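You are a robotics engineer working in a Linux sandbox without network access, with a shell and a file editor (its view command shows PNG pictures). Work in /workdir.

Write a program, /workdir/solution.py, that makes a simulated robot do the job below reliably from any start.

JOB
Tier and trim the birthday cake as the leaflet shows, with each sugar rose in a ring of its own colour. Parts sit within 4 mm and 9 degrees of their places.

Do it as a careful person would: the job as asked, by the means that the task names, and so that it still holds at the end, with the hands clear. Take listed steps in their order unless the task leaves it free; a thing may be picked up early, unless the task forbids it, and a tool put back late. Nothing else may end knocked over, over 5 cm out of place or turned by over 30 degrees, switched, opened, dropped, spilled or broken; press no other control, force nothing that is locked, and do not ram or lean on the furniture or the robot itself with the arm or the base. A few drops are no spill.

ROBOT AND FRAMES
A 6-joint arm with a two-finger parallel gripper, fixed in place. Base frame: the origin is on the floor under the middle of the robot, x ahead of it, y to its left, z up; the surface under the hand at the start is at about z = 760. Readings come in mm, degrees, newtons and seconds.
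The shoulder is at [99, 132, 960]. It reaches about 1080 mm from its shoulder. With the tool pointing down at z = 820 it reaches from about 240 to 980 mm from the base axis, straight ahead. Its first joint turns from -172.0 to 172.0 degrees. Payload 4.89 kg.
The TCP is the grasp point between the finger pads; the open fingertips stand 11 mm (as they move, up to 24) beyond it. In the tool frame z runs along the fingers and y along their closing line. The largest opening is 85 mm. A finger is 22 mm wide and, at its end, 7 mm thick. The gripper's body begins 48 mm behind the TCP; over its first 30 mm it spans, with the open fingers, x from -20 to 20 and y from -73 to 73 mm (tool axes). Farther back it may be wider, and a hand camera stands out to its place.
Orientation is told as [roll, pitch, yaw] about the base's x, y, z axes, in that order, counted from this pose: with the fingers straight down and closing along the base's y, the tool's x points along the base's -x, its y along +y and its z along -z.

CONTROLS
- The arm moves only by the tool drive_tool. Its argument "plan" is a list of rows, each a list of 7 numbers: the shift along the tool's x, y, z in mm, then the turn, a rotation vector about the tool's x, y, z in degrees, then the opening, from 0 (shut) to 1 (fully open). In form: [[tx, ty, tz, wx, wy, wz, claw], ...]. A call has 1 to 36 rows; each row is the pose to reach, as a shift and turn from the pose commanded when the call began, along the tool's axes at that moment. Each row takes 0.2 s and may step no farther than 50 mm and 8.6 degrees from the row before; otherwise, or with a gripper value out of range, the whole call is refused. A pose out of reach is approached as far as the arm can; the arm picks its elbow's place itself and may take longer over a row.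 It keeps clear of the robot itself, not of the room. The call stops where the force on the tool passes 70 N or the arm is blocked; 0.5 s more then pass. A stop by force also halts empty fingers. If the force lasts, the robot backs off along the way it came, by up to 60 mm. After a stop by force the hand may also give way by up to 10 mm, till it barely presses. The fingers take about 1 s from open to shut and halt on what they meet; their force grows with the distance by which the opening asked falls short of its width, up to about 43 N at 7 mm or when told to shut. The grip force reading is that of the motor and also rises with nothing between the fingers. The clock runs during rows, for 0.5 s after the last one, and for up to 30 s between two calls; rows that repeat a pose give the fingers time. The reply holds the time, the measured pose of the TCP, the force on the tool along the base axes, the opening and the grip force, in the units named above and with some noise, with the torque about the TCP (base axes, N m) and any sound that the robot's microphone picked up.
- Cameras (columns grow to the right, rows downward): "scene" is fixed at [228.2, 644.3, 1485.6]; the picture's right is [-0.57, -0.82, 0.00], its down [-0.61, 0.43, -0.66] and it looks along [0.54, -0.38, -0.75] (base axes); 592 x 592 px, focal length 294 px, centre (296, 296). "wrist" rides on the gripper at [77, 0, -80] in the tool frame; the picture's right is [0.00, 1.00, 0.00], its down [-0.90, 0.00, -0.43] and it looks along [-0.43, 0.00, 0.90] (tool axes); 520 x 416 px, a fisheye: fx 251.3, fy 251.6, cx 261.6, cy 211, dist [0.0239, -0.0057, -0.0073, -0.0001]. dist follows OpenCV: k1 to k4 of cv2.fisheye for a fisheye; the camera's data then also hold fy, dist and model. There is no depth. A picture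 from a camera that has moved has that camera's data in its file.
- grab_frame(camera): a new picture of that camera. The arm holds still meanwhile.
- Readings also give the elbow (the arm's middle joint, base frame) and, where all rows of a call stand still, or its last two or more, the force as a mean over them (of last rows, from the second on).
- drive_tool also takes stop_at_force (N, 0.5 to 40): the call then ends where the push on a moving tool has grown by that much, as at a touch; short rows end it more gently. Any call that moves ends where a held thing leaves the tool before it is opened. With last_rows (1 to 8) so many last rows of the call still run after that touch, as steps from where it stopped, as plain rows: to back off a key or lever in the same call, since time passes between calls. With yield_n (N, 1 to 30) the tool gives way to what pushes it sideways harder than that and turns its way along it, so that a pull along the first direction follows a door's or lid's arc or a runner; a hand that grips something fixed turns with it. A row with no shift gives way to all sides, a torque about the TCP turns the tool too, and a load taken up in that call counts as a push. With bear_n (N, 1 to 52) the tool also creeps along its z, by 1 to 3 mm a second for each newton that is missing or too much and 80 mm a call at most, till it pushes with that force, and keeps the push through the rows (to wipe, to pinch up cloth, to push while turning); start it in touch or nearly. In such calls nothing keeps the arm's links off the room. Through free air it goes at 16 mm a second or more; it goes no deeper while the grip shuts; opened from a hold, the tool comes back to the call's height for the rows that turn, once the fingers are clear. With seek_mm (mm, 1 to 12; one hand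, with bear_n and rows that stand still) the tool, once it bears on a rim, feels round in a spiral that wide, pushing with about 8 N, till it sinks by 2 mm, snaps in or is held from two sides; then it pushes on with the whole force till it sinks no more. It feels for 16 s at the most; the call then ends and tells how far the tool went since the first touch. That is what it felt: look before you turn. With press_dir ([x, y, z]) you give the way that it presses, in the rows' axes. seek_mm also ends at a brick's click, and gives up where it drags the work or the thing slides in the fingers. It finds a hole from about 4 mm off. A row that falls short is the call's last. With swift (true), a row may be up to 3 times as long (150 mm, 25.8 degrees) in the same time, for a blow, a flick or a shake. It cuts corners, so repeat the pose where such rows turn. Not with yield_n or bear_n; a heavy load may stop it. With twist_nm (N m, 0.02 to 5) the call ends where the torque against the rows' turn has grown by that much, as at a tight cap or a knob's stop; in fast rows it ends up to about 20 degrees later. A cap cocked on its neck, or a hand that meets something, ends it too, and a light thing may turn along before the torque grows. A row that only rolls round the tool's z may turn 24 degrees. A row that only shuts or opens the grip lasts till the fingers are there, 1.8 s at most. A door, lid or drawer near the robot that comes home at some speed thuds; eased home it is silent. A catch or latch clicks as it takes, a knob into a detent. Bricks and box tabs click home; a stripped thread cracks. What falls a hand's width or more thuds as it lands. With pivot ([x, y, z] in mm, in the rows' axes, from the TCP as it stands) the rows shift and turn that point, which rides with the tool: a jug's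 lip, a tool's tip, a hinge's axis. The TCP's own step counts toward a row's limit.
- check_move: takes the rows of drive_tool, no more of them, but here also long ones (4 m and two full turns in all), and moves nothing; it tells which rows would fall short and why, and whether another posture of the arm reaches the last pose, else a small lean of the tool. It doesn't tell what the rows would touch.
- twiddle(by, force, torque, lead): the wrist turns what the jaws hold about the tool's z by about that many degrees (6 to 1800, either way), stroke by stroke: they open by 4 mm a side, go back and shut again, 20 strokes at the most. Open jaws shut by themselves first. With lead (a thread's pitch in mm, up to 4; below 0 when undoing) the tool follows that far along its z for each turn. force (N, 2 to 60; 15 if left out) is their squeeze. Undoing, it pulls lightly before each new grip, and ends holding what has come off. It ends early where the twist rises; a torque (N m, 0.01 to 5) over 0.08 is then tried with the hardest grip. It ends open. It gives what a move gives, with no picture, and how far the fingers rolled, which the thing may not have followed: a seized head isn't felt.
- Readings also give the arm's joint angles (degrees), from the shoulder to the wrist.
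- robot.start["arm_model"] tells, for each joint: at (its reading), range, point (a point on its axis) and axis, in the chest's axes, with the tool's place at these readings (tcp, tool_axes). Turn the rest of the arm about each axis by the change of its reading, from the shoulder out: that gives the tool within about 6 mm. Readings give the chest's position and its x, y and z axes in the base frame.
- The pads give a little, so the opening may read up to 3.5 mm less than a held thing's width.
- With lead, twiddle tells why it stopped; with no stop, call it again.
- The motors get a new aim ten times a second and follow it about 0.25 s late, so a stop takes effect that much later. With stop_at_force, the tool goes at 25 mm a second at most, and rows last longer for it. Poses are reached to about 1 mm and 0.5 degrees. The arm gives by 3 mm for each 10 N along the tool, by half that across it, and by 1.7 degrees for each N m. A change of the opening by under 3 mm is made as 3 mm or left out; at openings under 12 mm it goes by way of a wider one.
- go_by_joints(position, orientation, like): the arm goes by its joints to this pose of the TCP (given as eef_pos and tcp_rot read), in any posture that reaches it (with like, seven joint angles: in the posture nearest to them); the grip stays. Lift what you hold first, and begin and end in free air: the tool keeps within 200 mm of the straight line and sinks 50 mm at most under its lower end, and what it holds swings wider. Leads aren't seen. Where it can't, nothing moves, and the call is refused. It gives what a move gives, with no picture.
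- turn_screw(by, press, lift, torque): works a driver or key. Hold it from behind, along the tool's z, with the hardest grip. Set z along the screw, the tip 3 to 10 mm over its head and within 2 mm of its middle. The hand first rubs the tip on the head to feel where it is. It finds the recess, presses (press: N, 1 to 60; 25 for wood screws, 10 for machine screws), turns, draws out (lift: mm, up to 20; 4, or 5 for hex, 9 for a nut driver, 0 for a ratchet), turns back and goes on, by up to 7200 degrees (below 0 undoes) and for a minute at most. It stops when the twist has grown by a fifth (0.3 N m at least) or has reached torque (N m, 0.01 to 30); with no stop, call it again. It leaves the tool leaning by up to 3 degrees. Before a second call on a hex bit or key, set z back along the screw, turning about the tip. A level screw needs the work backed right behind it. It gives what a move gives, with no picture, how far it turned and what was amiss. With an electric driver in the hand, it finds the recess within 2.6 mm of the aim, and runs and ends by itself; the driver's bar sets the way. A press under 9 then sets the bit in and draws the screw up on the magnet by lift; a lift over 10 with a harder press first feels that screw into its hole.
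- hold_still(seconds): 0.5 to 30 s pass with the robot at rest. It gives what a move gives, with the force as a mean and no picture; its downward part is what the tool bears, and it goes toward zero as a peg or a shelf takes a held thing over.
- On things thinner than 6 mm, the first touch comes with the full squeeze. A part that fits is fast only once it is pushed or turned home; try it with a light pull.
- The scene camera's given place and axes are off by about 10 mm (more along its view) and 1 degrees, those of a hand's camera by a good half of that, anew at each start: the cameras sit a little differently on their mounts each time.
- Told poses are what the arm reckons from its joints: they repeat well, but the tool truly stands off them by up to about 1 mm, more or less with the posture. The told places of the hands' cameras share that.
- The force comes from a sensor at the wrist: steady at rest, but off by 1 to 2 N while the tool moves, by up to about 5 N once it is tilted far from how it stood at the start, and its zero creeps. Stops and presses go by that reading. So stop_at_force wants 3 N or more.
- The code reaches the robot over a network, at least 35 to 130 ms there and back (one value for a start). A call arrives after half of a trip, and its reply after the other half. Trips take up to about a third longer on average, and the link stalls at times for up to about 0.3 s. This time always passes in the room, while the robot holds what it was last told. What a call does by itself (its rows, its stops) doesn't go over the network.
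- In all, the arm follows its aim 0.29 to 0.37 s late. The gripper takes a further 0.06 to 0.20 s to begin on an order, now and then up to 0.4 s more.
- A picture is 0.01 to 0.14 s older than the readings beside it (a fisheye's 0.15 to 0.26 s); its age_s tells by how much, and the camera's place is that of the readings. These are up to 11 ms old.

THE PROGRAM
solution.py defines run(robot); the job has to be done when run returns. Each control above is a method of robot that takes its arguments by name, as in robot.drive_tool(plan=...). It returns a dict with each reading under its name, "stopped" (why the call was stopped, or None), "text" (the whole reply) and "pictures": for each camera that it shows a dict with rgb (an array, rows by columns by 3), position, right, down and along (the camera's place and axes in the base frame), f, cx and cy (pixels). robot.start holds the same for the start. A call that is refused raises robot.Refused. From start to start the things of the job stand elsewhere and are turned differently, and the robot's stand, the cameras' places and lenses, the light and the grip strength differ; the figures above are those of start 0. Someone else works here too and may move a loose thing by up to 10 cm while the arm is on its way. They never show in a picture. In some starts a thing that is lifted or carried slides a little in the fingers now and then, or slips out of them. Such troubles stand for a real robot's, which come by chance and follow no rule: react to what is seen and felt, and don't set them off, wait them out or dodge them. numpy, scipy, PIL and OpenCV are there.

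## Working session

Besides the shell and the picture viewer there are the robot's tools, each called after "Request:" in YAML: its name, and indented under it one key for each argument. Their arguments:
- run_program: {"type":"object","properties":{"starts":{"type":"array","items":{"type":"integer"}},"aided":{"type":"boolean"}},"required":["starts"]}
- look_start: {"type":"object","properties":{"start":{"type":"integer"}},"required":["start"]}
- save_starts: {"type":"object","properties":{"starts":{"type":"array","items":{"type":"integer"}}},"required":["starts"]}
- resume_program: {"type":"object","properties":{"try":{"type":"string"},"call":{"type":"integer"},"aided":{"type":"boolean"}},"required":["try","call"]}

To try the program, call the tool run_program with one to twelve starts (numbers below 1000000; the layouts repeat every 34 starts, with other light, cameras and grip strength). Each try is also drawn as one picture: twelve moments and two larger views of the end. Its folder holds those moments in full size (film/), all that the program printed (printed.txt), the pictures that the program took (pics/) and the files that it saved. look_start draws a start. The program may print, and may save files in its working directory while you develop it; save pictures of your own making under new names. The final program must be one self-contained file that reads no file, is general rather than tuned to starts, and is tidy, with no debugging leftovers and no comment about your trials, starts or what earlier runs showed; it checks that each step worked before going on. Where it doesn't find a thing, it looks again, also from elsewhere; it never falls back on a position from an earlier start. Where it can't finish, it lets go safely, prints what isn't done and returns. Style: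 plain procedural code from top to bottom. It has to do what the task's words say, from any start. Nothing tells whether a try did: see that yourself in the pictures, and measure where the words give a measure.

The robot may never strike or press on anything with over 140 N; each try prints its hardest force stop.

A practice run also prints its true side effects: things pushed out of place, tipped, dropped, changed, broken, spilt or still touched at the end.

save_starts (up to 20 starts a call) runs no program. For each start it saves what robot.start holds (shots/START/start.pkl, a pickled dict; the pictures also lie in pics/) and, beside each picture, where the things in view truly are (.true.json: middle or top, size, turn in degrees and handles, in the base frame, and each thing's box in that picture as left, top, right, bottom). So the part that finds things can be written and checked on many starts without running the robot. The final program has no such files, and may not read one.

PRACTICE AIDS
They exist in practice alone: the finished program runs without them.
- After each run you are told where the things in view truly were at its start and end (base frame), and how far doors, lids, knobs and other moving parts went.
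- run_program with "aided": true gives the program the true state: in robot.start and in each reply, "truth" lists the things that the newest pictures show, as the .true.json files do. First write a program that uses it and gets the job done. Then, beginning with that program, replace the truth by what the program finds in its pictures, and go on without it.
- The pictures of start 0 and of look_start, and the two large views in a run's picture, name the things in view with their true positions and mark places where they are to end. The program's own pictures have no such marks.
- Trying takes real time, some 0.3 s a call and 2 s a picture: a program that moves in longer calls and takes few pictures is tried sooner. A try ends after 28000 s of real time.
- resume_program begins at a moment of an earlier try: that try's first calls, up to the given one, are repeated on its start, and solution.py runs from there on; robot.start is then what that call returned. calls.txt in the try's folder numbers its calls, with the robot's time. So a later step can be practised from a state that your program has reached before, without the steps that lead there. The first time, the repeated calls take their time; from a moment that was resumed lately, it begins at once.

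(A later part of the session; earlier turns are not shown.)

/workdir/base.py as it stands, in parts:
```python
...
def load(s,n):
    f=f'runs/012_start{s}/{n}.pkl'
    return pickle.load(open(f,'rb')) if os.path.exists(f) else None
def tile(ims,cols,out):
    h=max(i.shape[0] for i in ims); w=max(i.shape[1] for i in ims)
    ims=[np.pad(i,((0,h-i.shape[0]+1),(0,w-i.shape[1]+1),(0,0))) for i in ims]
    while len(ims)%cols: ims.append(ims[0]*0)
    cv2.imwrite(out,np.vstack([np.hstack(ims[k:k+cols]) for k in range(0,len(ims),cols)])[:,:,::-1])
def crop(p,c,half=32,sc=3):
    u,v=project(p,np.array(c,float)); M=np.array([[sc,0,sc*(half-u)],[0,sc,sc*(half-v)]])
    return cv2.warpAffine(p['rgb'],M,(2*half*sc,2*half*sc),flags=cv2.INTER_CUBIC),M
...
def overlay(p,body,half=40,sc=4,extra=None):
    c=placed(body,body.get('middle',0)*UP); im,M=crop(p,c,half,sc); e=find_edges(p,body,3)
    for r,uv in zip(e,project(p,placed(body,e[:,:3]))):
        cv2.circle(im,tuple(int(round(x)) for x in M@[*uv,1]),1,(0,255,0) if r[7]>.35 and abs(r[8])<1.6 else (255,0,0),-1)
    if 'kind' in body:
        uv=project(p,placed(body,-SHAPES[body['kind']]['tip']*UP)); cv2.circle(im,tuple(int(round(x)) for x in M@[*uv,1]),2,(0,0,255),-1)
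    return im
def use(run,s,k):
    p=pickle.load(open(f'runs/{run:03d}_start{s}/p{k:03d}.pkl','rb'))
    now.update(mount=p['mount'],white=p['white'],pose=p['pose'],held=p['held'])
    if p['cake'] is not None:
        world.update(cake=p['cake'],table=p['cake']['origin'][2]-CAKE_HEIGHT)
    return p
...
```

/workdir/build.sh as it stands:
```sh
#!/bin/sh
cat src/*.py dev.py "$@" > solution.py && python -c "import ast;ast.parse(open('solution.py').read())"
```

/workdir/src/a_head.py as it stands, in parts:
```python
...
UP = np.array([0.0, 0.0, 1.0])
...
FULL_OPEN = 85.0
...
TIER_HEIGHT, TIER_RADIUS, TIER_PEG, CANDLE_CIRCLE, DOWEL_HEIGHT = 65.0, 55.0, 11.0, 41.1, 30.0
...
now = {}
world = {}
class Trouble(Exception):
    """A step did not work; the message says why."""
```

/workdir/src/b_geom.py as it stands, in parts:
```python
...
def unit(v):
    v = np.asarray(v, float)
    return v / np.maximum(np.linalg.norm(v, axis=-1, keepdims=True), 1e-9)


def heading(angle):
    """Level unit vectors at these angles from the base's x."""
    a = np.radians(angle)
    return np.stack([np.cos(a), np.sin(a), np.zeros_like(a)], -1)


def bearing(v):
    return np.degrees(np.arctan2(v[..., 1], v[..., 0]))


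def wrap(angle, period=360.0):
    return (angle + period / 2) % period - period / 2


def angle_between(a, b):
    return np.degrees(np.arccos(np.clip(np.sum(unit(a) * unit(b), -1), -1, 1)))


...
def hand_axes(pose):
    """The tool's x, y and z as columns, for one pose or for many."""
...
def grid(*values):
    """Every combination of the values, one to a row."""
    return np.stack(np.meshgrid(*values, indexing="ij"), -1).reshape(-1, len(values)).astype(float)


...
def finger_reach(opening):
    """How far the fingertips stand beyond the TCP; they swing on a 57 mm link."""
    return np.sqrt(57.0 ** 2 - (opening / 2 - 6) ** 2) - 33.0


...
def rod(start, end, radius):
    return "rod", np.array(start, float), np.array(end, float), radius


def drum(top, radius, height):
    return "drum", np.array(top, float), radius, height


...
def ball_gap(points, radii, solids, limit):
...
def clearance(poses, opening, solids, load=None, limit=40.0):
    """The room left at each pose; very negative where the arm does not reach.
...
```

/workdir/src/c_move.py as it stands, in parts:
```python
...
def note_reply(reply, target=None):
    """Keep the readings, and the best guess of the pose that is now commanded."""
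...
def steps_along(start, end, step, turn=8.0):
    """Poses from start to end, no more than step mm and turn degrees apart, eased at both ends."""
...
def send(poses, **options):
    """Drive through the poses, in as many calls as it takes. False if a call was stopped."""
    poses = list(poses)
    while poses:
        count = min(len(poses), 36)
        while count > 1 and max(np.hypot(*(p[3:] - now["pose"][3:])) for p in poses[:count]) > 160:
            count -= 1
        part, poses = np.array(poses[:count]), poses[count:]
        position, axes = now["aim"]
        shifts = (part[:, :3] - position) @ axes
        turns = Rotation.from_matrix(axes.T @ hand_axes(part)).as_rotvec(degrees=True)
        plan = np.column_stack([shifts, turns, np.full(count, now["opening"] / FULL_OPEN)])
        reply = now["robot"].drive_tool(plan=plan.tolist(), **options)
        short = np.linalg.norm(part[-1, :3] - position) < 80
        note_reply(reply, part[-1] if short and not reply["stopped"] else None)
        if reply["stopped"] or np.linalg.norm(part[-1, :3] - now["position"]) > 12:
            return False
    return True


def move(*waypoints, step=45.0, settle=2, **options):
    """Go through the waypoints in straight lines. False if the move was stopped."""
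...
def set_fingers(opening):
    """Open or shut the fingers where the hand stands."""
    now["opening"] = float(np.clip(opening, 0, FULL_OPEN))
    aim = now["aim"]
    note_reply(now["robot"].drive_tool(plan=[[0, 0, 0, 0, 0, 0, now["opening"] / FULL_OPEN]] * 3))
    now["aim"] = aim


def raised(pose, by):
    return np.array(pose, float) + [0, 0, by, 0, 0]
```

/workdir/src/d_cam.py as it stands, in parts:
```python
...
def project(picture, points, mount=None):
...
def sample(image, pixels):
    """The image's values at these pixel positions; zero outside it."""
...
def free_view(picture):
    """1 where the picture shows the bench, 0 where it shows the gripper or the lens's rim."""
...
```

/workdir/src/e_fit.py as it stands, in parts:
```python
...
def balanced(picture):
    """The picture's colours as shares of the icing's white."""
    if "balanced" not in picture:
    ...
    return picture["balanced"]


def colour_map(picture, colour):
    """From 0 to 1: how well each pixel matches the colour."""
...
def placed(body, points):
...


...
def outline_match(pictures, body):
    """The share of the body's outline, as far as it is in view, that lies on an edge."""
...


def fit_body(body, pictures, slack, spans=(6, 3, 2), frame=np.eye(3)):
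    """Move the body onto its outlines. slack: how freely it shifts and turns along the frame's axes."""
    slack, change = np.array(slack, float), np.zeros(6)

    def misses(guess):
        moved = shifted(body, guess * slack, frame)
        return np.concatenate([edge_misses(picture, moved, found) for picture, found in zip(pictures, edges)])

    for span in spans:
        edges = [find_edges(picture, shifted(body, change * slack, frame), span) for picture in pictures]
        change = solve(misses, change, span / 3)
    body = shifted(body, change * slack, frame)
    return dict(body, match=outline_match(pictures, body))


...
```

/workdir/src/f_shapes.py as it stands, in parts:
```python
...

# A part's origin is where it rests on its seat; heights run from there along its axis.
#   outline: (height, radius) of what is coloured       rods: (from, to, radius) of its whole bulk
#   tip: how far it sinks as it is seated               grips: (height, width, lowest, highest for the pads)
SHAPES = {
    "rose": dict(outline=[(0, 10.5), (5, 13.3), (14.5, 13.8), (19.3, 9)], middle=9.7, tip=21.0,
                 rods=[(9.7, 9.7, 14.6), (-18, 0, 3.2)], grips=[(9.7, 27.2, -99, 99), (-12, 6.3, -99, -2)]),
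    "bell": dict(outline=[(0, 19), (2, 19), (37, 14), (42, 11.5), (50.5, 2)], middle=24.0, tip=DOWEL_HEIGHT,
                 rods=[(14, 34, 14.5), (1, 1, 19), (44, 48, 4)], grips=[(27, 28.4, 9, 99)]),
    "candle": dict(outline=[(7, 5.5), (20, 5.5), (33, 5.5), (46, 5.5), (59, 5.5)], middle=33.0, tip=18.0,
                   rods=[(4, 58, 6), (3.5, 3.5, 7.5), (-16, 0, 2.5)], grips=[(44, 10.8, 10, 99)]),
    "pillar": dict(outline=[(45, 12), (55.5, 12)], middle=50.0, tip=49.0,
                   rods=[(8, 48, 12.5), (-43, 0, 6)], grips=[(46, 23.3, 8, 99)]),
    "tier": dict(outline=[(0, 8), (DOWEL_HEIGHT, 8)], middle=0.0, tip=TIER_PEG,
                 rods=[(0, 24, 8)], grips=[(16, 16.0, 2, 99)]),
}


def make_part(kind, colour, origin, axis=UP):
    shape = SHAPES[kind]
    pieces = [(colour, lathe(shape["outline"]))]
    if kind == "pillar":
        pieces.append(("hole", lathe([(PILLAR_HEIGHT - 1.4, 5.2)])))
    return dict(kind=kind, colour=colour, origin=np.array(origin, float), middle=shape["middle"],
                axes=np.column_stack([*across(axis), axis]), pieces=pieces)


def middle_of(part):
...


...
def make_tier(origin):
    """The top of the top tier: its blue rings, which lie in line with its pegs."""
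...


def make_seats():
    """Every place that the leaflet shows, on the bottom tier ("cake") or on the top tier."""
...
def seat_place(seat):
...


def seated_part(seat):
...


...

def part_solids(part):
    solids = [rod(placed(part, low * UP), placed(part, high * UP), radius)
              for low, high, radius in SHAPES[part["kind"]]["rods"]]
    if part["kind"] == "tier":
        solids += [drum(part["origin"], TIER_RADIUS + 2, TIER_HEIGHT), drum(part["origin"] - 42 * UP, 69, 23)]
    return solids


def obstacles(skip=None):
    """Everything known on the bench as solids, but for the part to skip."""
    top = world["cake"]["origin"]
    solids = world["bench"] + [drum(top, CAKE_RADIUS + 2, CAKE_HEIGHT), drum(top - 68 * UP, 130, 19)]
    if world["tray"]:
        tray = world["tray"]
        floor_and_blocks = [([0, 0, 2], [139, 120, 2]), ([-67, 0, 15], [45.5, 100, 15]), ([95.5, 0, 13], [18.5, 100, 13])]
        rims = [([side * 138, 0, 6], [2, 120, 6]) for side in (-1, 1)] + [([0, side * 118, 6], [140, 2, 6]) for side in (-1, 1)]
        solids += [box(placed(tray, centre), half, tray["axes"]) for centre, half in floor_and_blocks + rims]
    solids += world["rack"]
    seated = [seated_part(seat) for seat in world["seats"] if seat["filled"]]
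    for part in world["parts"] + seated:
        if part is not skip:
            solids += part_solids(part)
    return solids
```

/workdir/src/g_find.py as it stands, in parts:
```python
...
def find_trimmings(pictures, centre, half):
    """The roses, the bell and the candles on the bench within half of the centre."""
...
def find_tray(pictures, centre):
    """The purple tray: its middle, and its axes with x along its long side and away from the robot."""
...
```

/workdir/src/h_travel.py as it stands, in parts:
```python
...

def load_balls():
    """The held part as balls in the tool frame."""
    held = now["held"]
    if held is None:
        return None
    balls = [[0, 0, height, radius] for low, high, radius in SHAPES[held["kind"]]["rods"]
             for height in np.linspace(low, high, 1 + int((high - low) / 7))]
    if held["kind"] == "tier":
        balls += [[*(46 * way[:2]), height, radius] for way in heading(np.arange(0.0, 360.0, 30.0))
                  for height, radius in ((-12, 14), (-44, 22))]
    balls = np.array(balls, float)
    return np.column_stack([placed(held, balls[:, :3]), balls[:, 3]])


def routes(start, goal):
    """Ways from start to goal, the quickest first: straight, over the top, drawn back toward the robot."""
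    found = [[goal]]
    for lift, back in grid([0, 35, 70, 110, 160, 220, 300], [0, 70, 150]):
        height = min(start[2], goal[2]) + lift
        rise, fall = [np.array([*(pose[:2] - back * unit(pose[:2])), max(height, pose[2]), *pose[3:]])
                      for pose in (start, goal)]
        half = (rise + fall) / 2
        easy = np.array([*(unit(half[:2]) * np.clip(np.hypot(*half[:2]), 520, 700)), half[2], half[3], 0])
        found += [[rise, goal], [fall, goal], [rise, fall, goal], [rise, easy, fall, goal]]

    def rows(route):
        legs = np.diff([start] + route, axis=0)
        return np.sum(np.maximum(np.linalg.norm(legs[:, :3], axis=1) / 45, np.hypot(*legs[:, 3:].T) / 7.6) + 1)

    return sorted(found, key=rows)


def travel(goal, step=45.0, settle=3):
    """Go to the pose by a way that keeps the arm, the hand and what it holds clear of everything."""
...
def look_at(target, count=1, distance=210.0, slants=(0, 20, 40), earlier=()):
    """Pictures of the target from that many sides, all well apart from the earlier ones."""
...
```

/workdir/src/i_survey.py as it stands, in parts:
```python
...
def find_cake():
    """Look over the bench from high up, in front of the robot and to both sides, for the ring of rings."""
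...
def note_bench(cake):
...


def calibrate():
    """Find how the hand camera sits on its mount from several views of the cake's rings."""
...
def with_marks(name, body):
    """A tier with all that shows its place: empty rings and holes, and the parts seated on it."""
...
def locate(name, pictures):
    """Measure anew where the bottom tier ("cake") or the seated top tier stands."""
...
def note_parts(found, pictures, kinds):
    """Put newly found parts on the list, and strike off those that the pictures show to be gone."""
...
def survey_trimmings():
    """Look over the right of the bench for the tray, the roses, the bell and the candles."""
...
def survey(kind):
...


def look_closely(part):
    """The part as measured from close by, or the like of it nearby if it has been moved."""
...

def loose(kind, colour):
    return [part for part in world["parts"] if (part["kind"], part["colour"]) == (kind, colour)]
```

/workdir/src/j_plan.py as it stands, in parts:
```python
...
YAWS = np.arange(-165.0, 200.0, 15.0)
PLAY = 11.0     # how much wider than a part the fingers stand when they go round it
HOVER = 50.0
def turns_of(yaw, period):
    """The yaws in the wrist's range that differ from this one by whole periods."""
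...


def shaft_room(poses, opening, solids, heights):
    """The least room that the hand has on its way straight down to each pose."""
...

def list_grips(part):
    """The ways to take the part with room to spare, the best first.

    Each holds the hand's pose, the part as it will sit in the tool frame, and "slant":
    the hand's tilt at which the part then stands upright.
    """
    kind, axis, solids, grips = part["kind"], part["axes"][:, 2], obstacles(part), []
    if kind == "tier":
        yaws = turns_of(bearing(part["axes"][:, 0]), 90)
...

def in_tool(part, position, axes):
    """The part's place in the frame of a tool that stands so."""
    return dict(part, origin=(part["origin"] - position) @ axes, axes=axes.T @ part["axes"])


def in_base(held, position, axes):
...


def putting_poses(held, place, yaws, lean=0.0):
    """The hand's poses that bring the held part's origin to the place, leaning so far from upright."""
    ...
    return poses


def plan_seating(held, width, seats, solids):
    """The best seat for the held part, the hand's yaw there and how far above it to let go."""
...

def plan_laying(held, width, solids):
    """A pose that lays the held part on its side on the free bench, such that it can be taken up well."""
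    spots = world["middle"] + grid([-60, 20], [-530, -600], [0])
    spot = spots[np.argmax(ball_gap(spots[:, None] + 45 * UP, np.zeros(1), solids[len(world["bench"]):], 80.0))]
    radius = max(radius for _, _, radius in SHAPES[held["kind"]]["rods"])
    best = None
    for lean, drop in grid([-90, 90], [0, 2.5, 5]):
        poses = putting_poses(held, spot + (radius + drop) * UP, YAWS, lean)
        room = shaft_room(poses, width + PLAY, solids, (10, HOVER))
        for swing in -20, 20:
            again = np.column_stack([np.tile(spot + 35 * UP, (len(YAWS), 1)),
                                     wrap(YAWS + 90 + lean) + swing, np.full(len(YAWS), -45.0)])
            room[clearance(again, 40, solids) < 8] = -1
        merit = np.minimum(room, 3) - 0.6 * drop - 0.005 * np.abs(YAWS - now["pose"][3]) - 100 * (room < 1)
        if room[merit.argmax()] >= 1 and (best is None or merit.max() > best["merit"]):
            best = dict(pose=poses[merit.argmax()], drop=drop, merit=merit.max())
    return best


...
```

View /workdir/v/a.png

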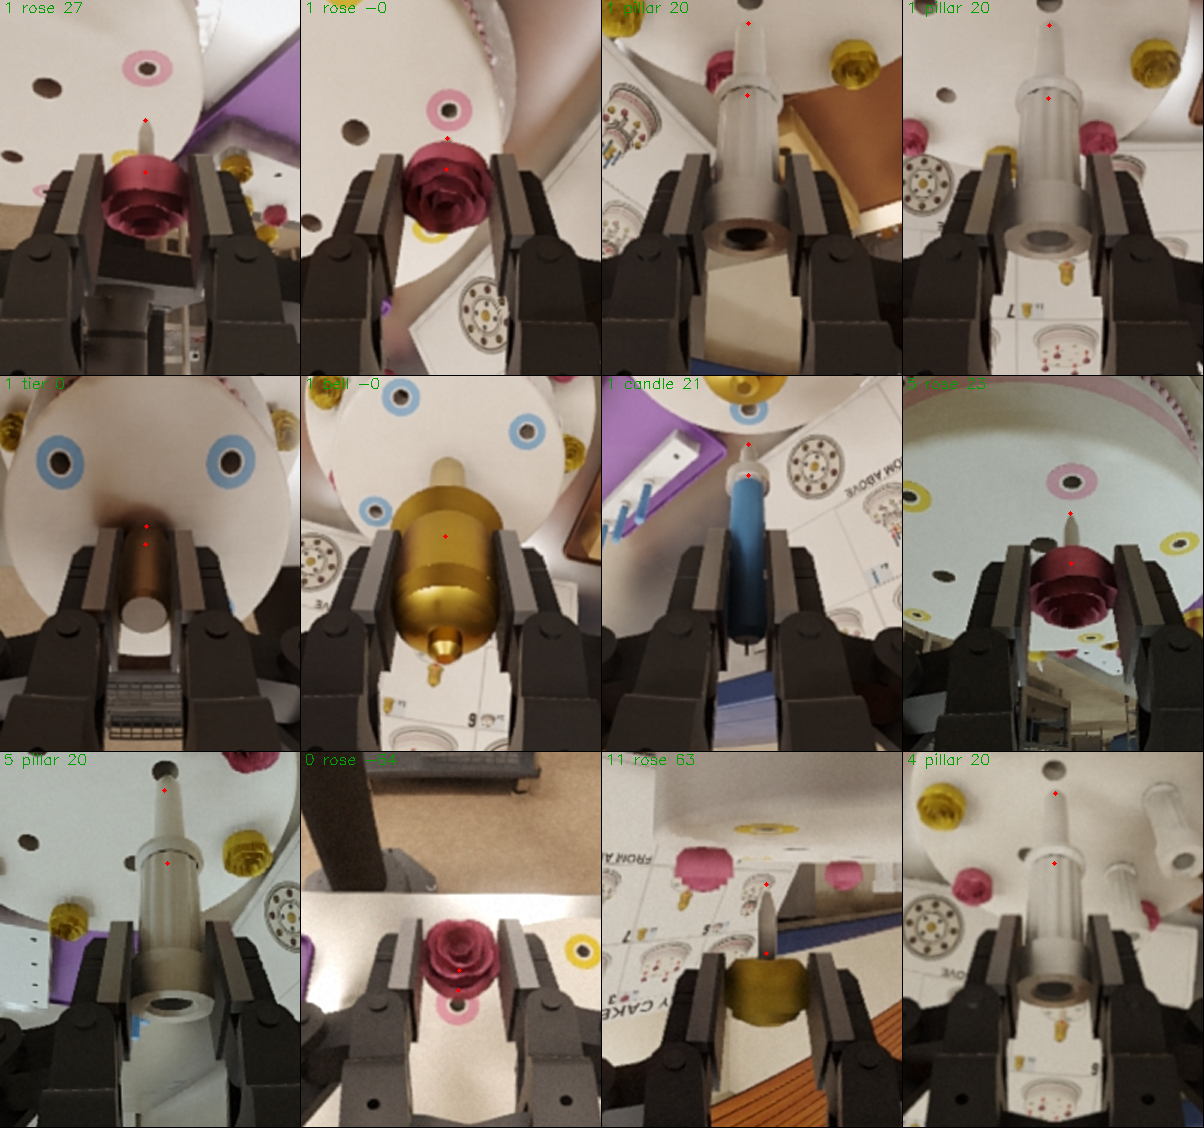

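```bash
cd /workdir; cat > y3.py <<'E'
exec(open('base.py').read())
def rebuild(run,s,ks,close):
    S=[use(run,s,k) for k in ks]; C=[use(run,s,k) for k in close]
    world.update(tray=None, rack=[], parts=[], seats=make_seats()); note_bench(world['cake'])
    centre = world["middle"] + [40, -340, 0]
    world['tray']=find_tray(S,centre); world['parts']=find_trimmings(S,centre,260)
    return C
if __name__=='__main__':
  for run,s,close,at in (14,8,(36,37,38,39),[776,15,780]),(14,7,(12,13,14),[491,-171,777]):
    C=rebuild(run,s,(8,9,10,11),close)
    note_parts(find_trimmings(C,np.array(at,float),120),C,('rose','bell','candle'))
    part=min(world['parts'],key=lambda q:np.linalg.norm(middle_of(q)-at))
    print(s,middle_of(part),middle_of(part)-world['middle'],part['axes'][:,2]*10,part['match'],part['pin'])
    t0=time.time(); G=list_grips(part); print(len(G),time.time()-t0)
    seen=set()
    for g in G:
        key=(round(g['pose'][3]),round(g['pose'][4]),g['width'])
        if key in seen: continue
        seen.add(key)
        held=in_tool(part,g['pose'][:3],hand_axes(g['pose']))
        if len(seen)<14: print(key,'%.1f slant %.0f'%(g['room'],g['slant']),held['origin'],plan_laying(held,g['width'],obstacles(part)) is not None)
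E
python y3.py
```

```text
8 [781.7  11.7 772.1] [ 217.6 -291.1   11.7] [ 5.7 -3.  -7.6] 0.8836363636363637 0.3941231
23 0.032318830490112305
(152, -35, 6.3) 6.5 slant -175 [ 1.1  0.  28.9] False
(152, -40, 6.3) 6.6 slant -180 [ 0.  -0.  28.9] False
(152, -30, 6.3) 5.2 slant -170 [ 2.1  0.  30.7] False
(152, -25, 6.3) 4.2 slant -165 [ 8.1 -0.  30.5] False
(152, -45, 6.3) 2.9 slant 175 [-6.  -0.  28.9] False
7 [ 500.4 -176.5  777.6] [-134.7 -337.9   17.6] [ 8.3 -5.6  0.7] 0.9455252918287937 0.77481306
0 0.013393402099609375
```

```bash
cd /workdir; python - <<'E'
import re
def sub(f,a,b,n=1):
    s=open(f).read(); assert s.count(a)>=1,(f,a); open(f,'w').write(s.replace(a,b) if n==0 else s.replace(a,b,n))
f='src/f_shapes.py'
s=open(f).read()
i=s.index("# A part's origin"); j=s.index("def make_part")
s=s[:i]+'''# A part's origin is where it rests on its seat; heights run from there along its axis.
#   outline: (height, radius) of what is coloured       rods: (from, to, radius) of its bulk
#   tip: how far it sinks as it is seated               hoops: (height, radius, thickness) of its brims
#   grips: (height, width, lowest, highest for the pads)
SHAPES = {
    "rose": dict(outline=[(0, 10.5), (5, 13.3), (14.5, 13.8), (19.3, 9)], middle=9.7, tip=21.0,
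                 rods=[(9.7, 9.7, 14.6), (-18, 0, 3.2)], hoops=[],
                 grips=[(9.7, 27.2, -99, 99), (-12, 6.3, -99, -2)]),
    "bell": dict(outline=[(0, 19), (2, 19), (37, 14), (42, 11.5), (50.5, 2)], middle=24.0, tip=DOWEL_HEIGHT,
                 rods=[(14.5, 34, 14.5), (44, 48, 4)], hoops=[(3, 16, 3)], grips=[(27, 28.4, 9, 99)]),
    "candle": dict(outline=[(7, 5.5), (20, 5.5), (33, 5.5), (46, 5.5), (59, 5.5)], middle=33.0, tip=18.0,
                   rods=[(4, 58, 6), (3.5, 3.5, 7.5), (-16, 0, 2.5)], hoops=[], grips=[(44, 10.8, 10, 99)]),
    "pillar": dict(outline=[(45, 12), (55.5, 12)], middle=50.0, tip=49.0,
                   rods=[(8, 48, 12.5), (-43, 0, 6)], hoops=[], grips=[(46, 23.3, 8, 99)]),
    "tier": dict(outline=[(0, 8), (DOWEL_HEIGHT, 8)], middle=0.0, tip=TIER_PEG, rods=[(0, 24, 8)],
                 hoops=[(-12, 45, 12), (-30, 45, 12), (-53, 57, 12)], grips=[(16, 16.0, 2, 99)]),
}


'''+s[j:]
i=s.index("def part_solids"); j=s.index("def obstacles")
s=s[:i]+'''def part_solids(part):
    shape = SHAPES[part["kind"]]
    return ([rod(placed(part, low * UP), placed(part, high * UP), radius) for low, high, radius in shape["rods"]]
            + [drum(placed(part, height * UP) + thick * UP, radius + thick, 2 * thick)
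               for height, radius, thick in shape["hoops"]])


def part_balls(part):
    """The part as balls [x, y, z, radius], in the frame that its place is given in."""
    shape = SHAPES[part["kind"]]
    balls = [[0, 0, height, radius] for low, high, radius in shape["rods"]
             for height in np.linspace(low, high, 1 + int(np.ceil((high - low) / 7)))]
    balls += [[*(radius * way[:2]), height, thick] for height, radius, thick in shape["hoops"]
              for way in heading(np.arange(0.0, 360.0, 20.0))]
    balls = np.array(balls, float)
    return np.column_stack([placed(part, balls[:, :3]), balls[:, 3]])


'''+s[j:]
open(f,'w').write(s)

f='src/h_travel.py'
s=open(f).read()
i=s.index("def load_balls"); j=s.index("def routes")
s=s[:i]+'''def load_balls():
    return None if now["held"] is None else part_balls(now["held"])


'''+s[j:]
open(f,'w').write(s)

f='src/j_plan.py'
s=open(f).read()
i=s.index("def list_grips"); j=s.index("def in_tool")
s=s[:i]+'''def list_grips(part, skews, play):
    """The ways to take the part with room to spare, the best first.

    skews: how far the fingers' closing line may stand off square to a leaning part.
    Each grip holds the hand's pose and "slant", the hand's tilt at which the part stands upright.
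    """
    kind, axis, solids, grips = part["kind"], part["axes"][:, 2], obstacles(part), []
    if kind == "tier":
        yaws = turns_of(bearing(part["axes"][:, 0]), 90)
    elif abs(axis[2]) > 0.99:
        yaws = YAWS
    else:
        yaws = np.concatenate([turns_of(bearing(axis) + skew, 180) for skew in skews])
    tilts = np.arange(-70, 50, 5) if len(yaws) < 20 else np.arange(-60, 50, 10)
    depths = [5, 7, 10] if kind == "rose" else [6, 9, 12, 16]
    for rank, (height, width, lowest, highest) in enumerate(SHAPES[kind]["grips"]):
        yaw, tilt, aside, depth = grid(yaws, tilts, [-5, 0, 5], depths).T
        poses = np.column_stack([0 * yaw, 0 * yaw, 0 * yaw, yaw, tilt])
        axes, tip = hand_axes(poses), finger_reach(width)
        touch = np.column_stack([aside, 0 * aside, tip - depth])
        poses[:, :3] = placed(part, height * UP) - np.einsum("nij,nj->ni", axes, touch)
        corners = poses[:, None, :3] + grid([-11, 11], [-3, 3], [tip, tip - 37]) @ axes.transpose(0, 2, 1)
        along, skew = (corners - part["origin"]) @ axis, np.abs(axes[:, :, 1] @ axis)
        slant = wrap(tilt - np.degrees(np.arctan2(-heading(yaw) @ axis, axis[2])))
        fits = (along.min(1) > lowest) & (along.max(1) < highest) & ((np.abs(slant) < 45) | (axis[2] < 0.9))
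        fits &= (rank == 0) | (skew < 0.2)
        room = np.full(len(poses), -1.0)
        room[fits] = shaft_room(poses[fits], width + play, solids, (8, 20, 35, HOVER))
        merit = (np.minimum(room, 4.5) + 0.25 * depth - 0.12 * np.abs(aside) - 0.012 * np.abs(tilt) - 2.5 * rank
                 - 4 * skew - 0.004 * np.abs(yaw - now["pose"][3]))
        for k in np.flatnonzero(room > 0.8):
            grips.append(dict(pose=poses[k], width=width, play=play, slant=slant[k], merit=merit[k], room=room[k]))
    return sorted(grips, key=lambda grip: -grip["merit"])


'''+s[j:]
i=s.index("def plan_laying")
s=s[:i]+'''def plan_laying(held, width, solids, widely):
    """A pose that puts the held part down on the free bench, such that it can be taken up well.

    The bell and the top tier are stood up. The others go on their side, or widely on their head too.
    """
    spots = world["middle"] + grid([-60, 20], [-540, -620], [0])
    spot = spots[np.argmax(ball_gap(spots[:, None] + 45 * UP, np.zeros(1), solids[len(world["bench"]):], 90.0))]
    leans = [0] if held["kind"] in ("bell", "tier") else [-90, 90] + widely * [-115, 115, -140, 140, 180]
    balls, best = part_balls(held), None
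    for lean, drop in grid(leans, [0, 2.5, 5]):
        poses = putting_poses(held, spot, YAWS, lean)
        poses[:, 2] = spot[2] + drop - np.min(balls[:, :3] @ hand_axes(poses[0])[2] - balls[:, 3])
        room = shaft_room(poses, width + PLAY, solids, (10, HOVER))
        for swing in -20, 20:
            again = np.column_stack([np.tile(spot + 35 * UP, (len(YAWS), 1)),
                                     wrap(YAWS + 90 + 90 * np.sign(lean)) + swing, np.full(len(YAWS), -45.0)])
            room[(clearance(again, 40, solids) < 8) & (0 < abs(lean) < 180)] = -1
        merit = (np.minimum(room, 3) - 0.6 * drop - 0.005 * np.abs(YAWS - now["pose"][3]) - 100 * (room < 1)
                 - 0.1 * max(abs(lean) - 90, 0))
        if room[merit.argmax()] >= 1 and (best is None or merit.max() > best["merit"]):
            best = dict(pose=poses[merit.argmax()], drop=drop, merit=merit.max())
    return best


def choose_grip(part, seats):
    """The best grip from which the part goes straight into a seat, else one to put it down with."""
    solids, square = obstacles(part), list_grips(part, [0], PLAY)
    for stage in "seat", "lay", "lay anyhow", "tight":
        direct, choices, tried = stage == "seat", [], set()
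        grips = square if stage in ("seat", "lay") else list_grips(part, [-30, -15, 0, 15, 30], PLAY - 4 * (stage == "tight"))
        liked = 0 if part["kind"] in ("tier", "bell") else 20
        for grip in sorted(grips, key=lambda grip: direct * 0.025 * abs(grip["slant"] - liked) - grip["merit"]):
            held = in_tool(part, grip["pose"][:3], hand_axes(grip["pose"]))
            key = (round(grip["slant"]), *np.round(held["origin"]))
            tilt = abs(grip["slant"]) if direct else abs(abs(grip["slant"]) - 90) * (stage == "lay")
            if key in tried or len(choices) >= 5 or len(tried) > 40 or tilt > 66 or direct and grip["width"] < 8:
                continue
            tried.add(key)
            if direct:
                plan = plan_seating(held, grip["width"], seats, solids)
            else:
                plan = plan_laying(held, grip["width"], solids, stage != "lay")
            if plan:
                choices.append((grip["merit"] + 0.5 * plan["merit"] - direct * 0.025 * abs(grip["slant"] - liked), grip))
        if choices:
            return dict(max(choices, key=lambda choice: choice[0])[1], direct=direct)
    raise Trouble(f"there is no room to grip the {part['kind']}")
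'''
open(f,'w').write(s)
E
cat > y4.py <<'E'
exec(open('y3.py').read().split("if __name__")[0])
rng=np.random.default_rng(int(sys.argv[1])); bad=0; N=0; stats={}
for run,s in (14,8),(14,7),(14,4),(13,5),(13,2),(13,11):
    rebuild(run,s,(8,9,10,11),()); base=[q for q in world['parts'] if q['axes'][2,2]>.99]
    n=0
    while n<25:
        tilt=rng.choice([88,95,140,180]); az=rng.uniform(0,360)
        axis=np.sin(np.radians(tilt))*heading(az)+np.cos(np.radians(tilt))*UP
        c=world['middle']+[rng.uniform(-190,225),rng.uniform(-420,-215),0]
        world['parts']=list(base); S=obstacles()
        for z in np.arange({88:13.5,95:13.5,140:12,180:9.7}[tilt],19,1.):
            q=make_part('rose','pink',c+z*UP-9.7*axis,axis); B=part_balls(q); B[0,3]=min(13,z-.5)
            if ball_gap(B[None,:,:3],B[:,3],S,10.)[0]>-0.3: break
        else: continue
        n+=1; world['parts'].append(q); t0=time.time()
        try:
            g=choose_grip(q,[x for x in world['seats'] if x['colour']=='pink']); k=('direct' if g['direct'] else 'lay',g['play'])
        except Trouble: k='none'; print(s,(c-world['middle'])[:2],'tray',((c-world['tray']['origin'])@world['tray']['axes'])[:2],z,tilt,round(az),'near',round(min(np.linalg.norm(middle_of(o)-middle_of(q)) for o in base)))
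        stats.setdefault(k,[]).append(time.time()-t0)
print({k:(len(v),round(max(v),1)) for k,v in stats.items()})
E
python y4.py 0
```

```text
8 [  17.5 -267.5] tray [15.5 26.9] 17.5 88 26 near 31
7 [-163.9 -271.2] tray [-158.6   12.7] 13.5 95 140 near 36
7 [  16.1 -386.5] tray [ 25.3 -96.3] 17.5 88 228 near 28
7 [ 151.9 -236.2] tray [155.8  58.6] 13.5 95 246 near 71
4 [  45.8 -235.5] tray [51.3 59.2] 17.5 88 263 near 63
4 [ 189.8 -265.9] tray [195.3  28.8] 12.0 140 128 near 27
2 [  55.1 -284.3] tray [57.1  6.7] 17.0 140 246 near 58
2 [ 152.2 -326.9] tray [154.8 -34.5] 13.5 88 123 near 47
2 [  56.6 -309.5] tray [ 58.9 -18.4] 17.5 88 272 near 43
2 [ 156.4 -353.6] tray [159.3 -61.2] 13.5 95 158 near 30
2 [ 159.8 -222.8] tray [160.9  69.7] 13.5 88 116 near 68
11 [   0.5 -260. ] tray [ 4.5 31. ] 17.5 88 45 near 40
11 [ 168.1 -225.8] tray [172.1  65.2] 18.5 88 300 near 88
11 [  34.9 -324.2] tray [ 38.9 -33.2] 17.5 95 256 near 36
{('lay', 11.0): (116, 1.9), ('lay', 7.0): (1, 1.4), ('direct', 11.0): (19, 2.2), 'none': (14, 0.5)}
```

```bash
cd /workdir; python - <<'E'
import json,glob,numpy as np
for s in range(24):
    T={}
    for f in glob.glob(f'shots/{s}/pics/*.true.json'):
        J=json.load(open(f)); J=J if isinstance(J,list) else J['things']
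        for t in J: T[(t['name'],tuple(t['centre']))]=t
    T=list(T.values()); tray=[t for t in T if 'decoration' in t['name']]; cake=[t for t in T if 'bottom cake' in t['name']][0]
    o=np.array(tray[0]['centre'] if tray else np.array(cake['centre'])+[0,-292,0])
    L=[t for t in T if 'rose' in t['name'] or 'bell' in t['name']]
    print(s,' '.join('%s%d(%d,%d)d%d'%(t['name'].split()[1][0],t['tilt'],*(t['centre']-o)[:2],min(np.hypot(*(np.array(t['centre'])-u['centre'])[:2]) for u in L if u is not t)) for t in L if t['tilt']>5 or 'bell' in t['name']))
E
```

```text
0 r94(-144,-27)d67 b0(195,-72)d168
1 r140(48,-92)d41 b0(27,-56)d41
2 r88(-137,69)d43 r140(-189,-108)d123 b0(36,-52)d138
3 r88(-137,-49)d85 b0(46,-46)d62
4 r140(-187,-13)d54 b0(22,-1)d105
5 r180(-161,-121)d122 r140(-178,0)d110 b0(49,-7)d73
6 r140(-166,-81)d80 b0(176,-45)d83
7 r88(-144,-39)d50 b0(30,-39)d56
8 r140(212,6)d184 b0(28,-1)d72
9 r180(-178,8)d60 r140(-184,-72)d40 b0(12,-24)d62
10 r180(229,-115)d194 r95(-143,63)d50 b0(25,2)d73
11 r180(202,-92)d201 r96(-144,30)d69 r88(-140,-98)d85 b0(24,3)d73
12 r88(129,-1)d62 b0(23,2)d73
13 r88(276,-37)d97 r140(179,-31)d97 r180(-176,-84)d144 b0(15,-87)d81
14 r180(185,-52)d144 r88(-139,-57)d52 b0(49,-4)d54
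15 r140(164,-167)d142 r180(-179,-95)d60 b0(191,-27)d142
16 r88(-137,49)d53 r88(-139,-69)d60 b0(25,3)d96
17 r180(-172,31)d90 b0(25,3)d73
18 r180(199,19)d66 b0(153,-76)d105
19 r140(-107,-162)d170 b0(166,20)d120
20 r140(157,-81)d156 b0(24,2)d69
21 r180(33,-92)d81 b0(21,-11)d81
22 r95(138,42)d120 b0(24,2)d72
23 r95(-145,-62)d61 b0(25,3)d70
```

```bash
cd /workdir; cat > y5.py <<'E'
exec(open('base.py').read())
C=[use(14,3,k) for k in (17,18,19)]; p=use(14,3,20); world.update(tray=None,rack=[],parts=[],seats=make_seats()); note_bench(world['cake'])
q=find_trimmings(C,np.array([610,-333,773.]),60)[0]
b=dict(q)
hsv=cv2.cvtColor(balanced(p),cv2.COLOR_RGB2HSV); u,v=project(p,middle_of(q)).astype(int); print(hsv[v-20:v+21:5,u].round(2).tolist())
tile([overlay(p,q),np.dstack([crop(dict(p,rgb=(colour_map(p,'pink')*255).astype(np.uint8)),middle_of(q),40,4)[0]]*3)]+[overlay(c,q) for c in C[:2]],4,'v/a.png')
E
python y5.py
```

```text
[[218.4499969482422, 0.019999999552965164, 1.0399999618530273], [338.29998779296875, 0.17000000178813934, 0.9599999785423279], [336.489990234375, 0.1899999976158142, 1.0], [337.0400085449219, 0.18000000715255737, 0.9900000095367432], [343.1000061035156, 0.2199999988079071, 0.9399999976158142], [344.1400146484375, 0.27000001072883606, 0.9200000166893005], [350.6700134277344, 0.25999999046325684, 0.7699999809265137], [4.519999980926514, 0.20999999344348907, 0.6200000047683716], [13.479999542236328, 0.10999999940395355, 0.6899999976158142]]
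```

View /workdir/v/a.png

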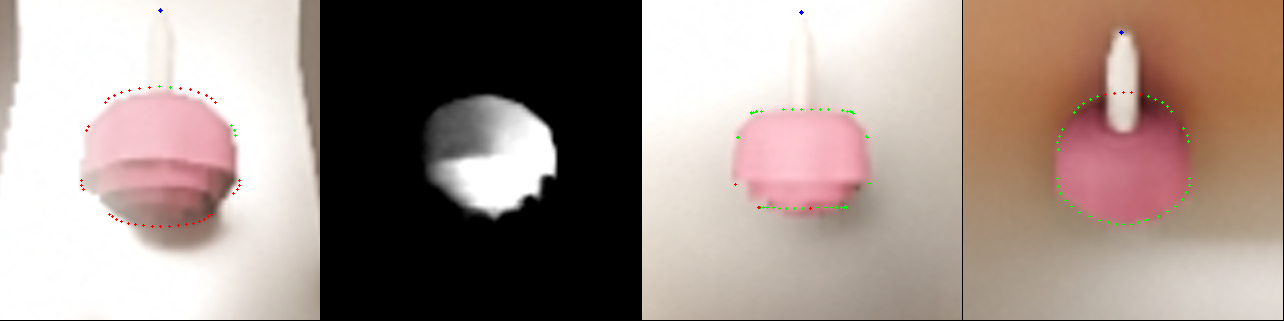

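```bash
cd /workdir; cat > src/k_handle.py <<'E'


# ---------------------------------------------------------------- taking and putting

def is_holding():
    """Whether the fingers still press on the part that they took."""
    held = now["held"]
    if held is None or held["kind"] != "tier" and now["width"] < now["opening"] + 1.2:
        return False
    if now["reply"]["gripper_force"] < 1.5:
        note_reply(now["robot"].hold_still(seconds=0.5))
    return now["reply"]["gripper_force"] >= 1.5


def check_hold():
    if now["held"] is not None and not is_holding():
        raise Trouble(f"the {now['held']['kind']} slipped out")


def feel_down(goal, step, force=4.0):
    """Go to the pose slowly. False if the hand or its part touched something on the way."""
    arrived = move(goal, step=step, settle=2, stop_at_force=force)
    check_hold()
    return arrived


def squeeze_dowel():
    """Close on the top tier's soft dowel a little harder each time, till it is just enough to carry it."""
    asked = 13.3
    for _ in range(9):
        set_fingers(22)
        set_fingers(asked)
        forces = [now["robot"].hold_still(seconds=0.5)["gripper_force"] for _ in range(3)]
        log("squeeze", asked, forces, now["width"])
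        if np.median(forces) >= 4.3 or now["width"] < asked + 0.3:
            return
        asked -= 0.3 if np.median(forces) > 3.5 else 0.5


def pick_up(part, grip, pictures):
    """Come down on the part, make sure that it is still there, grip it and lift it."""
    pose, kind, wide = grip["pose"].copy(), part["kind"], grip["width"] + grip["play"]
    now["opening"] = wide
    travel(raised(pose, HOVER))
    picture = take_picture()
    again = fit_body(part, pictures + [picture, picture], [1.5, 1.5, 1, 0, 0, 0], (3, 2))
    log("hover", outline_match([picture], again), colour_cover(picture, again), again["origin"] - part["origin"])
    if has_moved(picture, again) and len(mishaps_at(part)) < 2:
        raise Trouble(f"the {kind} has been moved")
    pose[:3] += again["origin"] - part["origin"]
    if not (move(raised(pose, 36), settle=0) and feel_down(raised(pose, 12), 4.0) and feel_down(pose, 2.5)):
        raise Trouble(f"the fingers met something beside the {kind}")
    if kind == "tier":
        squeeze_dowel()
    else:
        set_fingers(grip["width"] - 8)
    log("grip", now["width"], now["reply"]["gripper_force"], now["position"] - pose[:3])
    now["held"] = dict(in_tool(again, now["position"], now["axes"]), width=max(now["width"], grip["width"]))
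    if not is_holding() or not -4.5 < now["width"] - grip["width"] < (2.5 if grip["direct"] else 5):
        now["held"] = None
        set_fingers(wide)
        raise Trouble(f"the fingers did not close on the {kind}")
    now["held"]["origin"][1] -= placed(now["held"], grip["height"] * UP)[1]
    world["parts"] = [other for other in world["parts"] if other is not part]
    dev_hand("gripped")
    move(raised(pose, 10), raised(pose, HOVER), step=8.0)
    check_hold()
    dev_hand("lifted")


def let_go():
    """Open the fingers a little and draw the hand straight up. Returns the part where it was left."""
    held, now["held"] = now["held"], None
    part = in_base(held, now["position"], now["axes"])
    set_fingers(held["width"] + PLAY)
    move(raised(now["pose"], HOVER), step=14.0)
    return part


def lay_down():
    """Put the held part down on the free bench."""
    held, solids = now["held"], obstacles()
    plan = plan_laying(held, held["width"], solids, False) or plan_laying(held, held["width"], solids, True)
    if plan is None:
        raise Trouble(f"there is no place to put the {held['kind']} down")
    log("lay", plan["pose"], plan["drop"])
    travel(raised(plan["pose"], 30), step=carrying_step())
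    check_hold()
    dev_hand("laying")
    feel_down(raised(plan["pose"], -1.5), 2.0)
    world["parts"].append(let_go())


def carrying_step():
    return 20.0 if now["held"]["kind"] == "tier" else 35.0


def seat_pose(plan, height):
    return putting_poses(now["held"], seat_place(plan["seat"]) + height * UP, [plan["yaw"]])[0]


def approach_seat(seats):
    """Carry the held part to above all that stands on the cake, and see there that the seat has stayed put."""
    held = now["held"]
    for _ in range(3):
        plan = plan_seating(held, held["width"], seats, obstacles())
        if plan is None:
            raise Trouble(f"there is no room to seat the {held['kind']}")
        base, place = plan["seat"]["base"], seat_place(plan["seat"])
        tops = [part_balls(seated_part(seat)) @ [0, 0, 1, 1] for seat in world["seats"] if seat["filled"]]
        highest = max([place[2]] + [top.max() for top in tops]) - place[2]
        log("seat", seat_pose(plan, 0), plan["drop"])
        travel(seat_pose(plan, SHAPES[held["kind"]]["tip"] + max(25, highest + 12)), step=carrying_step())
        check_hold()
        picture = take_picture()
        dev_hand("over", picture)
        if not has_moved(picture, with_marks(base, world[base])):
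            return plan
        log("base doubted")
        locate(base, look_at(place, 2, 240, (20, 30)))
        if np.linalg.norm(seat_place(plan["seat"]) - place) < 3:
            travel(seat_pose(plan, SHAPES[held["kind"]]["tip"] + 25), step=carrying_step())
            return plan
    raise Trouble("the cake does not stay in its place")


def insert(plan):
    """Lower the held part into its seat by feel. False if it does not find the way in."""
    tip = SHAPES[now["held"]["kind"]]["tip"]
    ahead, resting = heading(plan["yaw"]), now["force"]
    for offset in 0, 3, -3, 6, -6, 9, -9:
        shift = np.array([*(offset * ahead), 0, 0])
        for _ in range(4):
            poses = [now["pose"]]
            for level, step in (tip + 10, 4.5), (tip - 8, 1.3), (plan["drop"], 2.0):
                level = min(level, poses[-1][2] - seat_pose(plan, 0)[2])
                poses += list(steps_along(poses[-1], seat_pose(plan, level) + shift, step))
            arrived = send(poses[1:] + poses[-1:] * 2, stop_at_force=3.5)
            check_hold()
            height, push = now["position"][2] - seat_pose(plan, 0)[2], now["force"] - resting
            log("insert", offset, arrived, height, push)
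            if arrived or height < plan["drop"] + 2:
                return True
            if height > tip - 3 or np.hypot(*push[:2]) < 1 or push[2] > 4:
                break
            shift[:2] += 0.7 * unit(push[:2])
        if height < tip - 9:
            return True
        move(raised(now["pose"], max(tip - height, 0) + 6), step=5.0)
    return False


def check_seat(seat):
    """Look whether the part sits in its seat, and note where its tier now stands."""
    base, pictures = seat["base"], []
    seat["filled"] = True
    for _ in range(3):
        target = (seat_place(seat) + 2 * world[base]["origin"]) / 3
        pictures = look_at(target, 1, 225, (25, 35), pictures)
        locate(base, pictures)
        expected = seated_part(seat)
        part = fit_body(expected, pictures, [1, 1, 3, 0, 0, 0], (4, 2))
        log("seated", part["origin"] - expected["origin"], part["match"])
        if part["match"] > 0.45 and np.linalg.norm(part["origin"] - expected["origin"]) < 3:
            return
    seat["filled"] = False
    raise Trouble(f"the {seat['kind']} does not sit in its place")


def set_tier_down(plan):
    """Lower the top tier till its pegs meet the pillars, let go, and look that it has sunk in level."""
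    seat = plan["seat"]
    arrived = feel_down(seat_pose(plan, TIER_PEG + 8), 2.5, 3.0) and feel_down(seat_pose(plan, 1), 1.2, 3.0)
    log("tier down", arrived, now["position"][2] - seat_pose(plan, 0)[2])
    tier = let_go()
    world["parts"].append(tier)
    pictures = look_at(seat_place(seat), 2, 200, (10, 35))
    guess = dict(make_tier(seat_place(seat)), axes=world["cake"]["axes"])
    fits = [fit_body(dict(guess, origin=guess["origin"] + lift * UP), pictures, [3, 3, 3, 2, 2, 3], (10, 6, 3, 2))
            for lift in (0, 6, 12)]
    tier.update(max(fits, key=lambda fit: fit["match"]))
    off, lean = np.linalg.norm(tier["origin"] - guess["origin"]), angle_between(tier["axes"][:, 2], UP)
    log("tier", tier["origin"] - guess["origin"], tier["match"], lean)
    if tier["match"] < 0.6 or off > 3.5 or lean > 2:
        raise Trouble("the top tier does not sit on its pillars")
    seat["filled"], world["tier"] = True, world["parts"].pop()


def seat_held_part(seats):
    kind = now["held"]["kind"]
    plan = approach_seat(seats)
    if kind == "tier":
        return set_tier_down(plan)
    if not insert(plan):
        raise Trouble(f"the {kind} does not go into its seat")
    let_go()
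    check_seat(plan["seat"])
E
cat > src/z_job.py <<'E'


# ---------------------------------------------------------------- the job

STEPS = [("rose", "pink", "pink roses"), ("rose", "yellow", "yellow roses"), ("pillar", "pale", "pillars"),
         ("tier", "white", "top tier"), ("bell", "brass", "bell"), ("candle", "blue", "candles")]


def empty_seats(kind, colour):
    return [seat for seat in world["seats"] if (seat["kind"], seat["colour"]) == (kind, colour) and not seat["filled"]]


def fetch_one(kind, colour):
    """Bring one part a stage nearer to its seat: into it, or onto its side on the free bench."""
    dev_state(kind, colour)
    if not loose(kind, colour):
        survey(kind)
    if not loose(kind, colour):
        raise Trouble(f"no more {kind} is to be seen")
    part = min(loose(kind, colour), key=lambda part: 3 * len(mishaps_at(part)) + part["axes"][2, 2])
    part, pictures = look_closely(part)
    attempt = dict(place=middle_of(part), pose=None)
    try:
        grip = choose_grip(part, empty_seats(kind, colour))
        attempt["pose"] = grip["pose"]
        log("==", kind, colour, part["origin"] - world["middle"], part["axes"][:, 2].round(2).tolist(), part["match"], part.get("pin"), "grip", grip["pose"][3:], grip["width"], grip["slant"], grip["room"], grip["direct"])
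        pick_up(part, grip, pictures)
    except Trouble:
        world["mishaps"].append(attempt)
        raise
    if grip["direct"]:
        seat_held_part(empty_seats(kind, colour))
    else:
        lay_down()


def recover():
    """After a mishap: get the hand empty and clear."""
    if not is_holding():
        now["held"] = None
    if clearance(now["pose"], max(now["opening"], now["width"]), obstacles(), load_balls())[0] < 15:
        move(raised(now["pose"], HOVER), step=8.0)
    if now["held"] is not None:
        lay_down()


def do_step(kind, colour):
    for _ in range(20):
        if not empty_seats(kind, colour):
            return
        try:
            recover()
            fetch_one(kind, colour)
        except Trouble as trouble:
            print(f"Setback: {trouble}.")
            log("SETBACK", str(trouble)); dev_hand("setback")
    if empty_seats(kind, colour):
        raise Trouble(f"the {kind} could not be put in its place")


def run(robot):
    now.update(robot=dev_wrap(robot), opening=FULL_OPEN, held=None, mount=np.zeros(6),
               shoulder=np.array(robot.start["chest position"]) + [60, 0, 0])
    world.update(tray=None, rack=[], parts=[], mishaps=[], seats=make_seats())
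    note_reply(robot.start)
    try:
        if not dev_resume():
            note_bench(find_cake())
            calibrate()
            log("calibrated", now["mount"], world["cake"]["origin"])
            survey_trimmings()
            log("survey", [part["kind"][0] + part["colour"][0] for part in world["parts"]])
        for kind, colour, _ in STEPS:
            do_step(kind, colour)
    except Trouble as trouble:
        print(f"Stopped: {trouble}.")
    missing = [name for kind, colour, name in STEPS if empty_seats(kind, colour)]
    print("Not done: " + ", ".join(missing) + "." if missing else "The cake is tiered and trimmed.")
E
cat > dev.py <<'E'


import pickle, time
RESUME=None
def log(*a):
    with open('log.txt','a') as f: print('%.0f'%now['reply']['t'],*[np.round(x,1).tolist() if isinstance(x,np.ndarray) else round(float(x),2) if isinstance(x,(float,np.floating)) else x for x in a],file=f)
_count=[0]; _calls=[0]
class dev_wrap:
    def __init__(s,r): s.r=r; s.Refused=r.Refused; s.start=r.start
    def __getattr__(s,n):
        def call(**k):
            r=getattr(s.r,n)(**k); _calls[0]+=1
            if r.get('stopped') and 'as was asked' not in r['stopped']: log('STOP call',_calls[0],r['stopped'][:160],r['eef_pos'])
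            return r
        return call
def dev_state(*a):
    pickle.dump((world,{k:v for k,v in now.items() if k not in('robot','reply')}),open('w%03d.pkl'%_calls[0],'wb')); log('state',_calls[0],*a)
def dev_resume():
    if not RESUME: return False
    w,n=pickle.loads(RESUME); world.update(w); now.update(n); return True
def take_picture():
    r=now['robot'].grab_frame(camera='wrist'); picture=dict(r['pictures']['wrist'])
    left, _, right = np.linalg.svd(np.column_stack([picture["right"], picture["down"], picture["along"]]))
    picture.update(told_axes=left @ right, hand=(now["position"], now["axes"]), width=now["width"])
    _count[0]+=1
    pickle.dump(dict(picture,truth=r.get('truth'),pose=now['pose'],mount=now['mount'],white=now.get('white'),held=now['held'],t=now['reply']['t'],cake=world.get('cake')),open('p%03d.pkl'%_count[0],'wb'))
    log('  pic',_count[0],now['pose'].round())
    now['truth']=r.get('truth')
    return picture
def dev_hand(tag,picture=None):
    if picture is None: take_picture()
    held=now['held']
    if held is None or not now['truth']: return
    ch={'rose':-0.6,'bell':25.3,'candle':21.0,'pillar':3.5,'tier':-17}[held['kind']]
    b=in_base(held,now['position'],now['axes']); c=placed(b,ch*UP)
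    T=[t for t in now['truth'] if held['kind'] in t['name'] and np.linalg.norm(c-t['centre'])<40]
    if not T: return log('HAND',tag,'not in truth')
    t=min(T,key=lambda t:np.linalg.norm(c-t['centre']))
    log('HAND',tag,held['kind'],'tool off',(t['centre']-c)@now['axes'],'tilt',angle_between(b['axes'][:,2],UP),t['tilt'],'w',now['width'],now['reply']['gripper_force'])
E
python - <<'E'
def sub(f,a,b):
    s=open(f).read(); assert s.count(a)==1,(f,a,s.count(a)); open(f,'w').write(s.replace(a,b))
sub('src/e_fit.py','def fit_body(','''def colour_cover(picture, body):
    """For each of the body's coloured pieces that is in view, the share of it that shows its colour."""
    covers = []
    for colour, points in body["pieces"]:
        pixels = project(picture, placed(body, 0.75 * points + 0.25 * points.mean(0)))
        free = sample(free_view(picture), pixels)
        if free.mean() > 0.5 and colour != "pale":
            covers.append(free @ sample(colour_map(picture, colour), pixels) / free.sum())
    return covers


def has_moved(picture, body):
    """True if the body's place is in view but none of its coloured pieces is there."""
    matches = [outline_match([picture], dict(body, pieces=[piece])) for piece in body["pieces"]]
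    return max(colour_cover(picture, body), default=1) < 0.5 and max(matches) < 0.3


def fit_body(''')
sub('src/i_survey.py','def loose(','''def mishaps_at(part):
    """The attempts that failed on a part in this place."""
    return [mishap for mishap in world["mishaps"] if np.linalg.norm(mishap["place"] - middle_of(part)) < 6]


def loose(''')
sub('src/j_plan.py','''        for k in np.flatnonzero(room > 0.8):
            grips.append(dict(pose=poses[k], width=width, play=play, slant=slant[k], merit=merit[k], room=room[k]))''','''        for failed in [mishap["pose"] for mishap in mishaps_at(part) if mishap["pose"] is not None]:
            merit -= 2 * (np.abs(poses[:, 3:] - failed[3:]).max(1) < 12)
        for k in np.flatnonzero(room > 0.8):
            grips.append(dict(pose=poses[k], height=height, width=width, play=play, slant=slant[k],
                              merit=merit[k], room=room[k]))''')
sub('src/c_move.py','''        reply = now["robot"].drive_tool(plan=plan.tolist(), **options)
''','''        try:
            reply = now["robot"].drive_tool(plan=plan.tolist(), **options)
        except now["robot"].Refused as refusal:
            raise Trouble(f"a move was refused ({refusal})")
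''')
E
./build.sh; cat > sm.py <<'E'
import sys,re,glob
# sm.py run : short digest of the logs
for d in sorted(glob.glob(f'runs/{int(sys.argv[1]):03d}_start*'),key=lambda d:int(d.split('start')[1])):
    if len(sys.argv)>2 and d.split('start')[1] not in sys.argv[2:]: continue
    print('--',d); ref=None
    for l in open(d+'/log.txt'):
        l=l.rstrip(); w=l.split()
        if w[1]=='HAND' and 'off' in l:
            v=eval(re.search(r'\[.*?\]',l)[0]); a,b=map(float,re.search(r'tilt (\S+) (\S+)',l).groups())
            if w[2]=='gripped': ref=v
            if max(map(abs,v))>3 or abs(a-b)>5 or ref and max(abs(x-y) for x,y in zip(v,ref))>2.5: print(l[:110],ref)
        elif w[1] in('SETBACK','STOP','base') or w[1]=='insert' and 'False' in l or w[1]=='tier' and w[2]!='down': print(l[:200])
        elif w[1]=='squeeze': last=l
        elif w[1]=='tier': print(last[4:],'|',l[4:])
E
```

```text
(no output)
```

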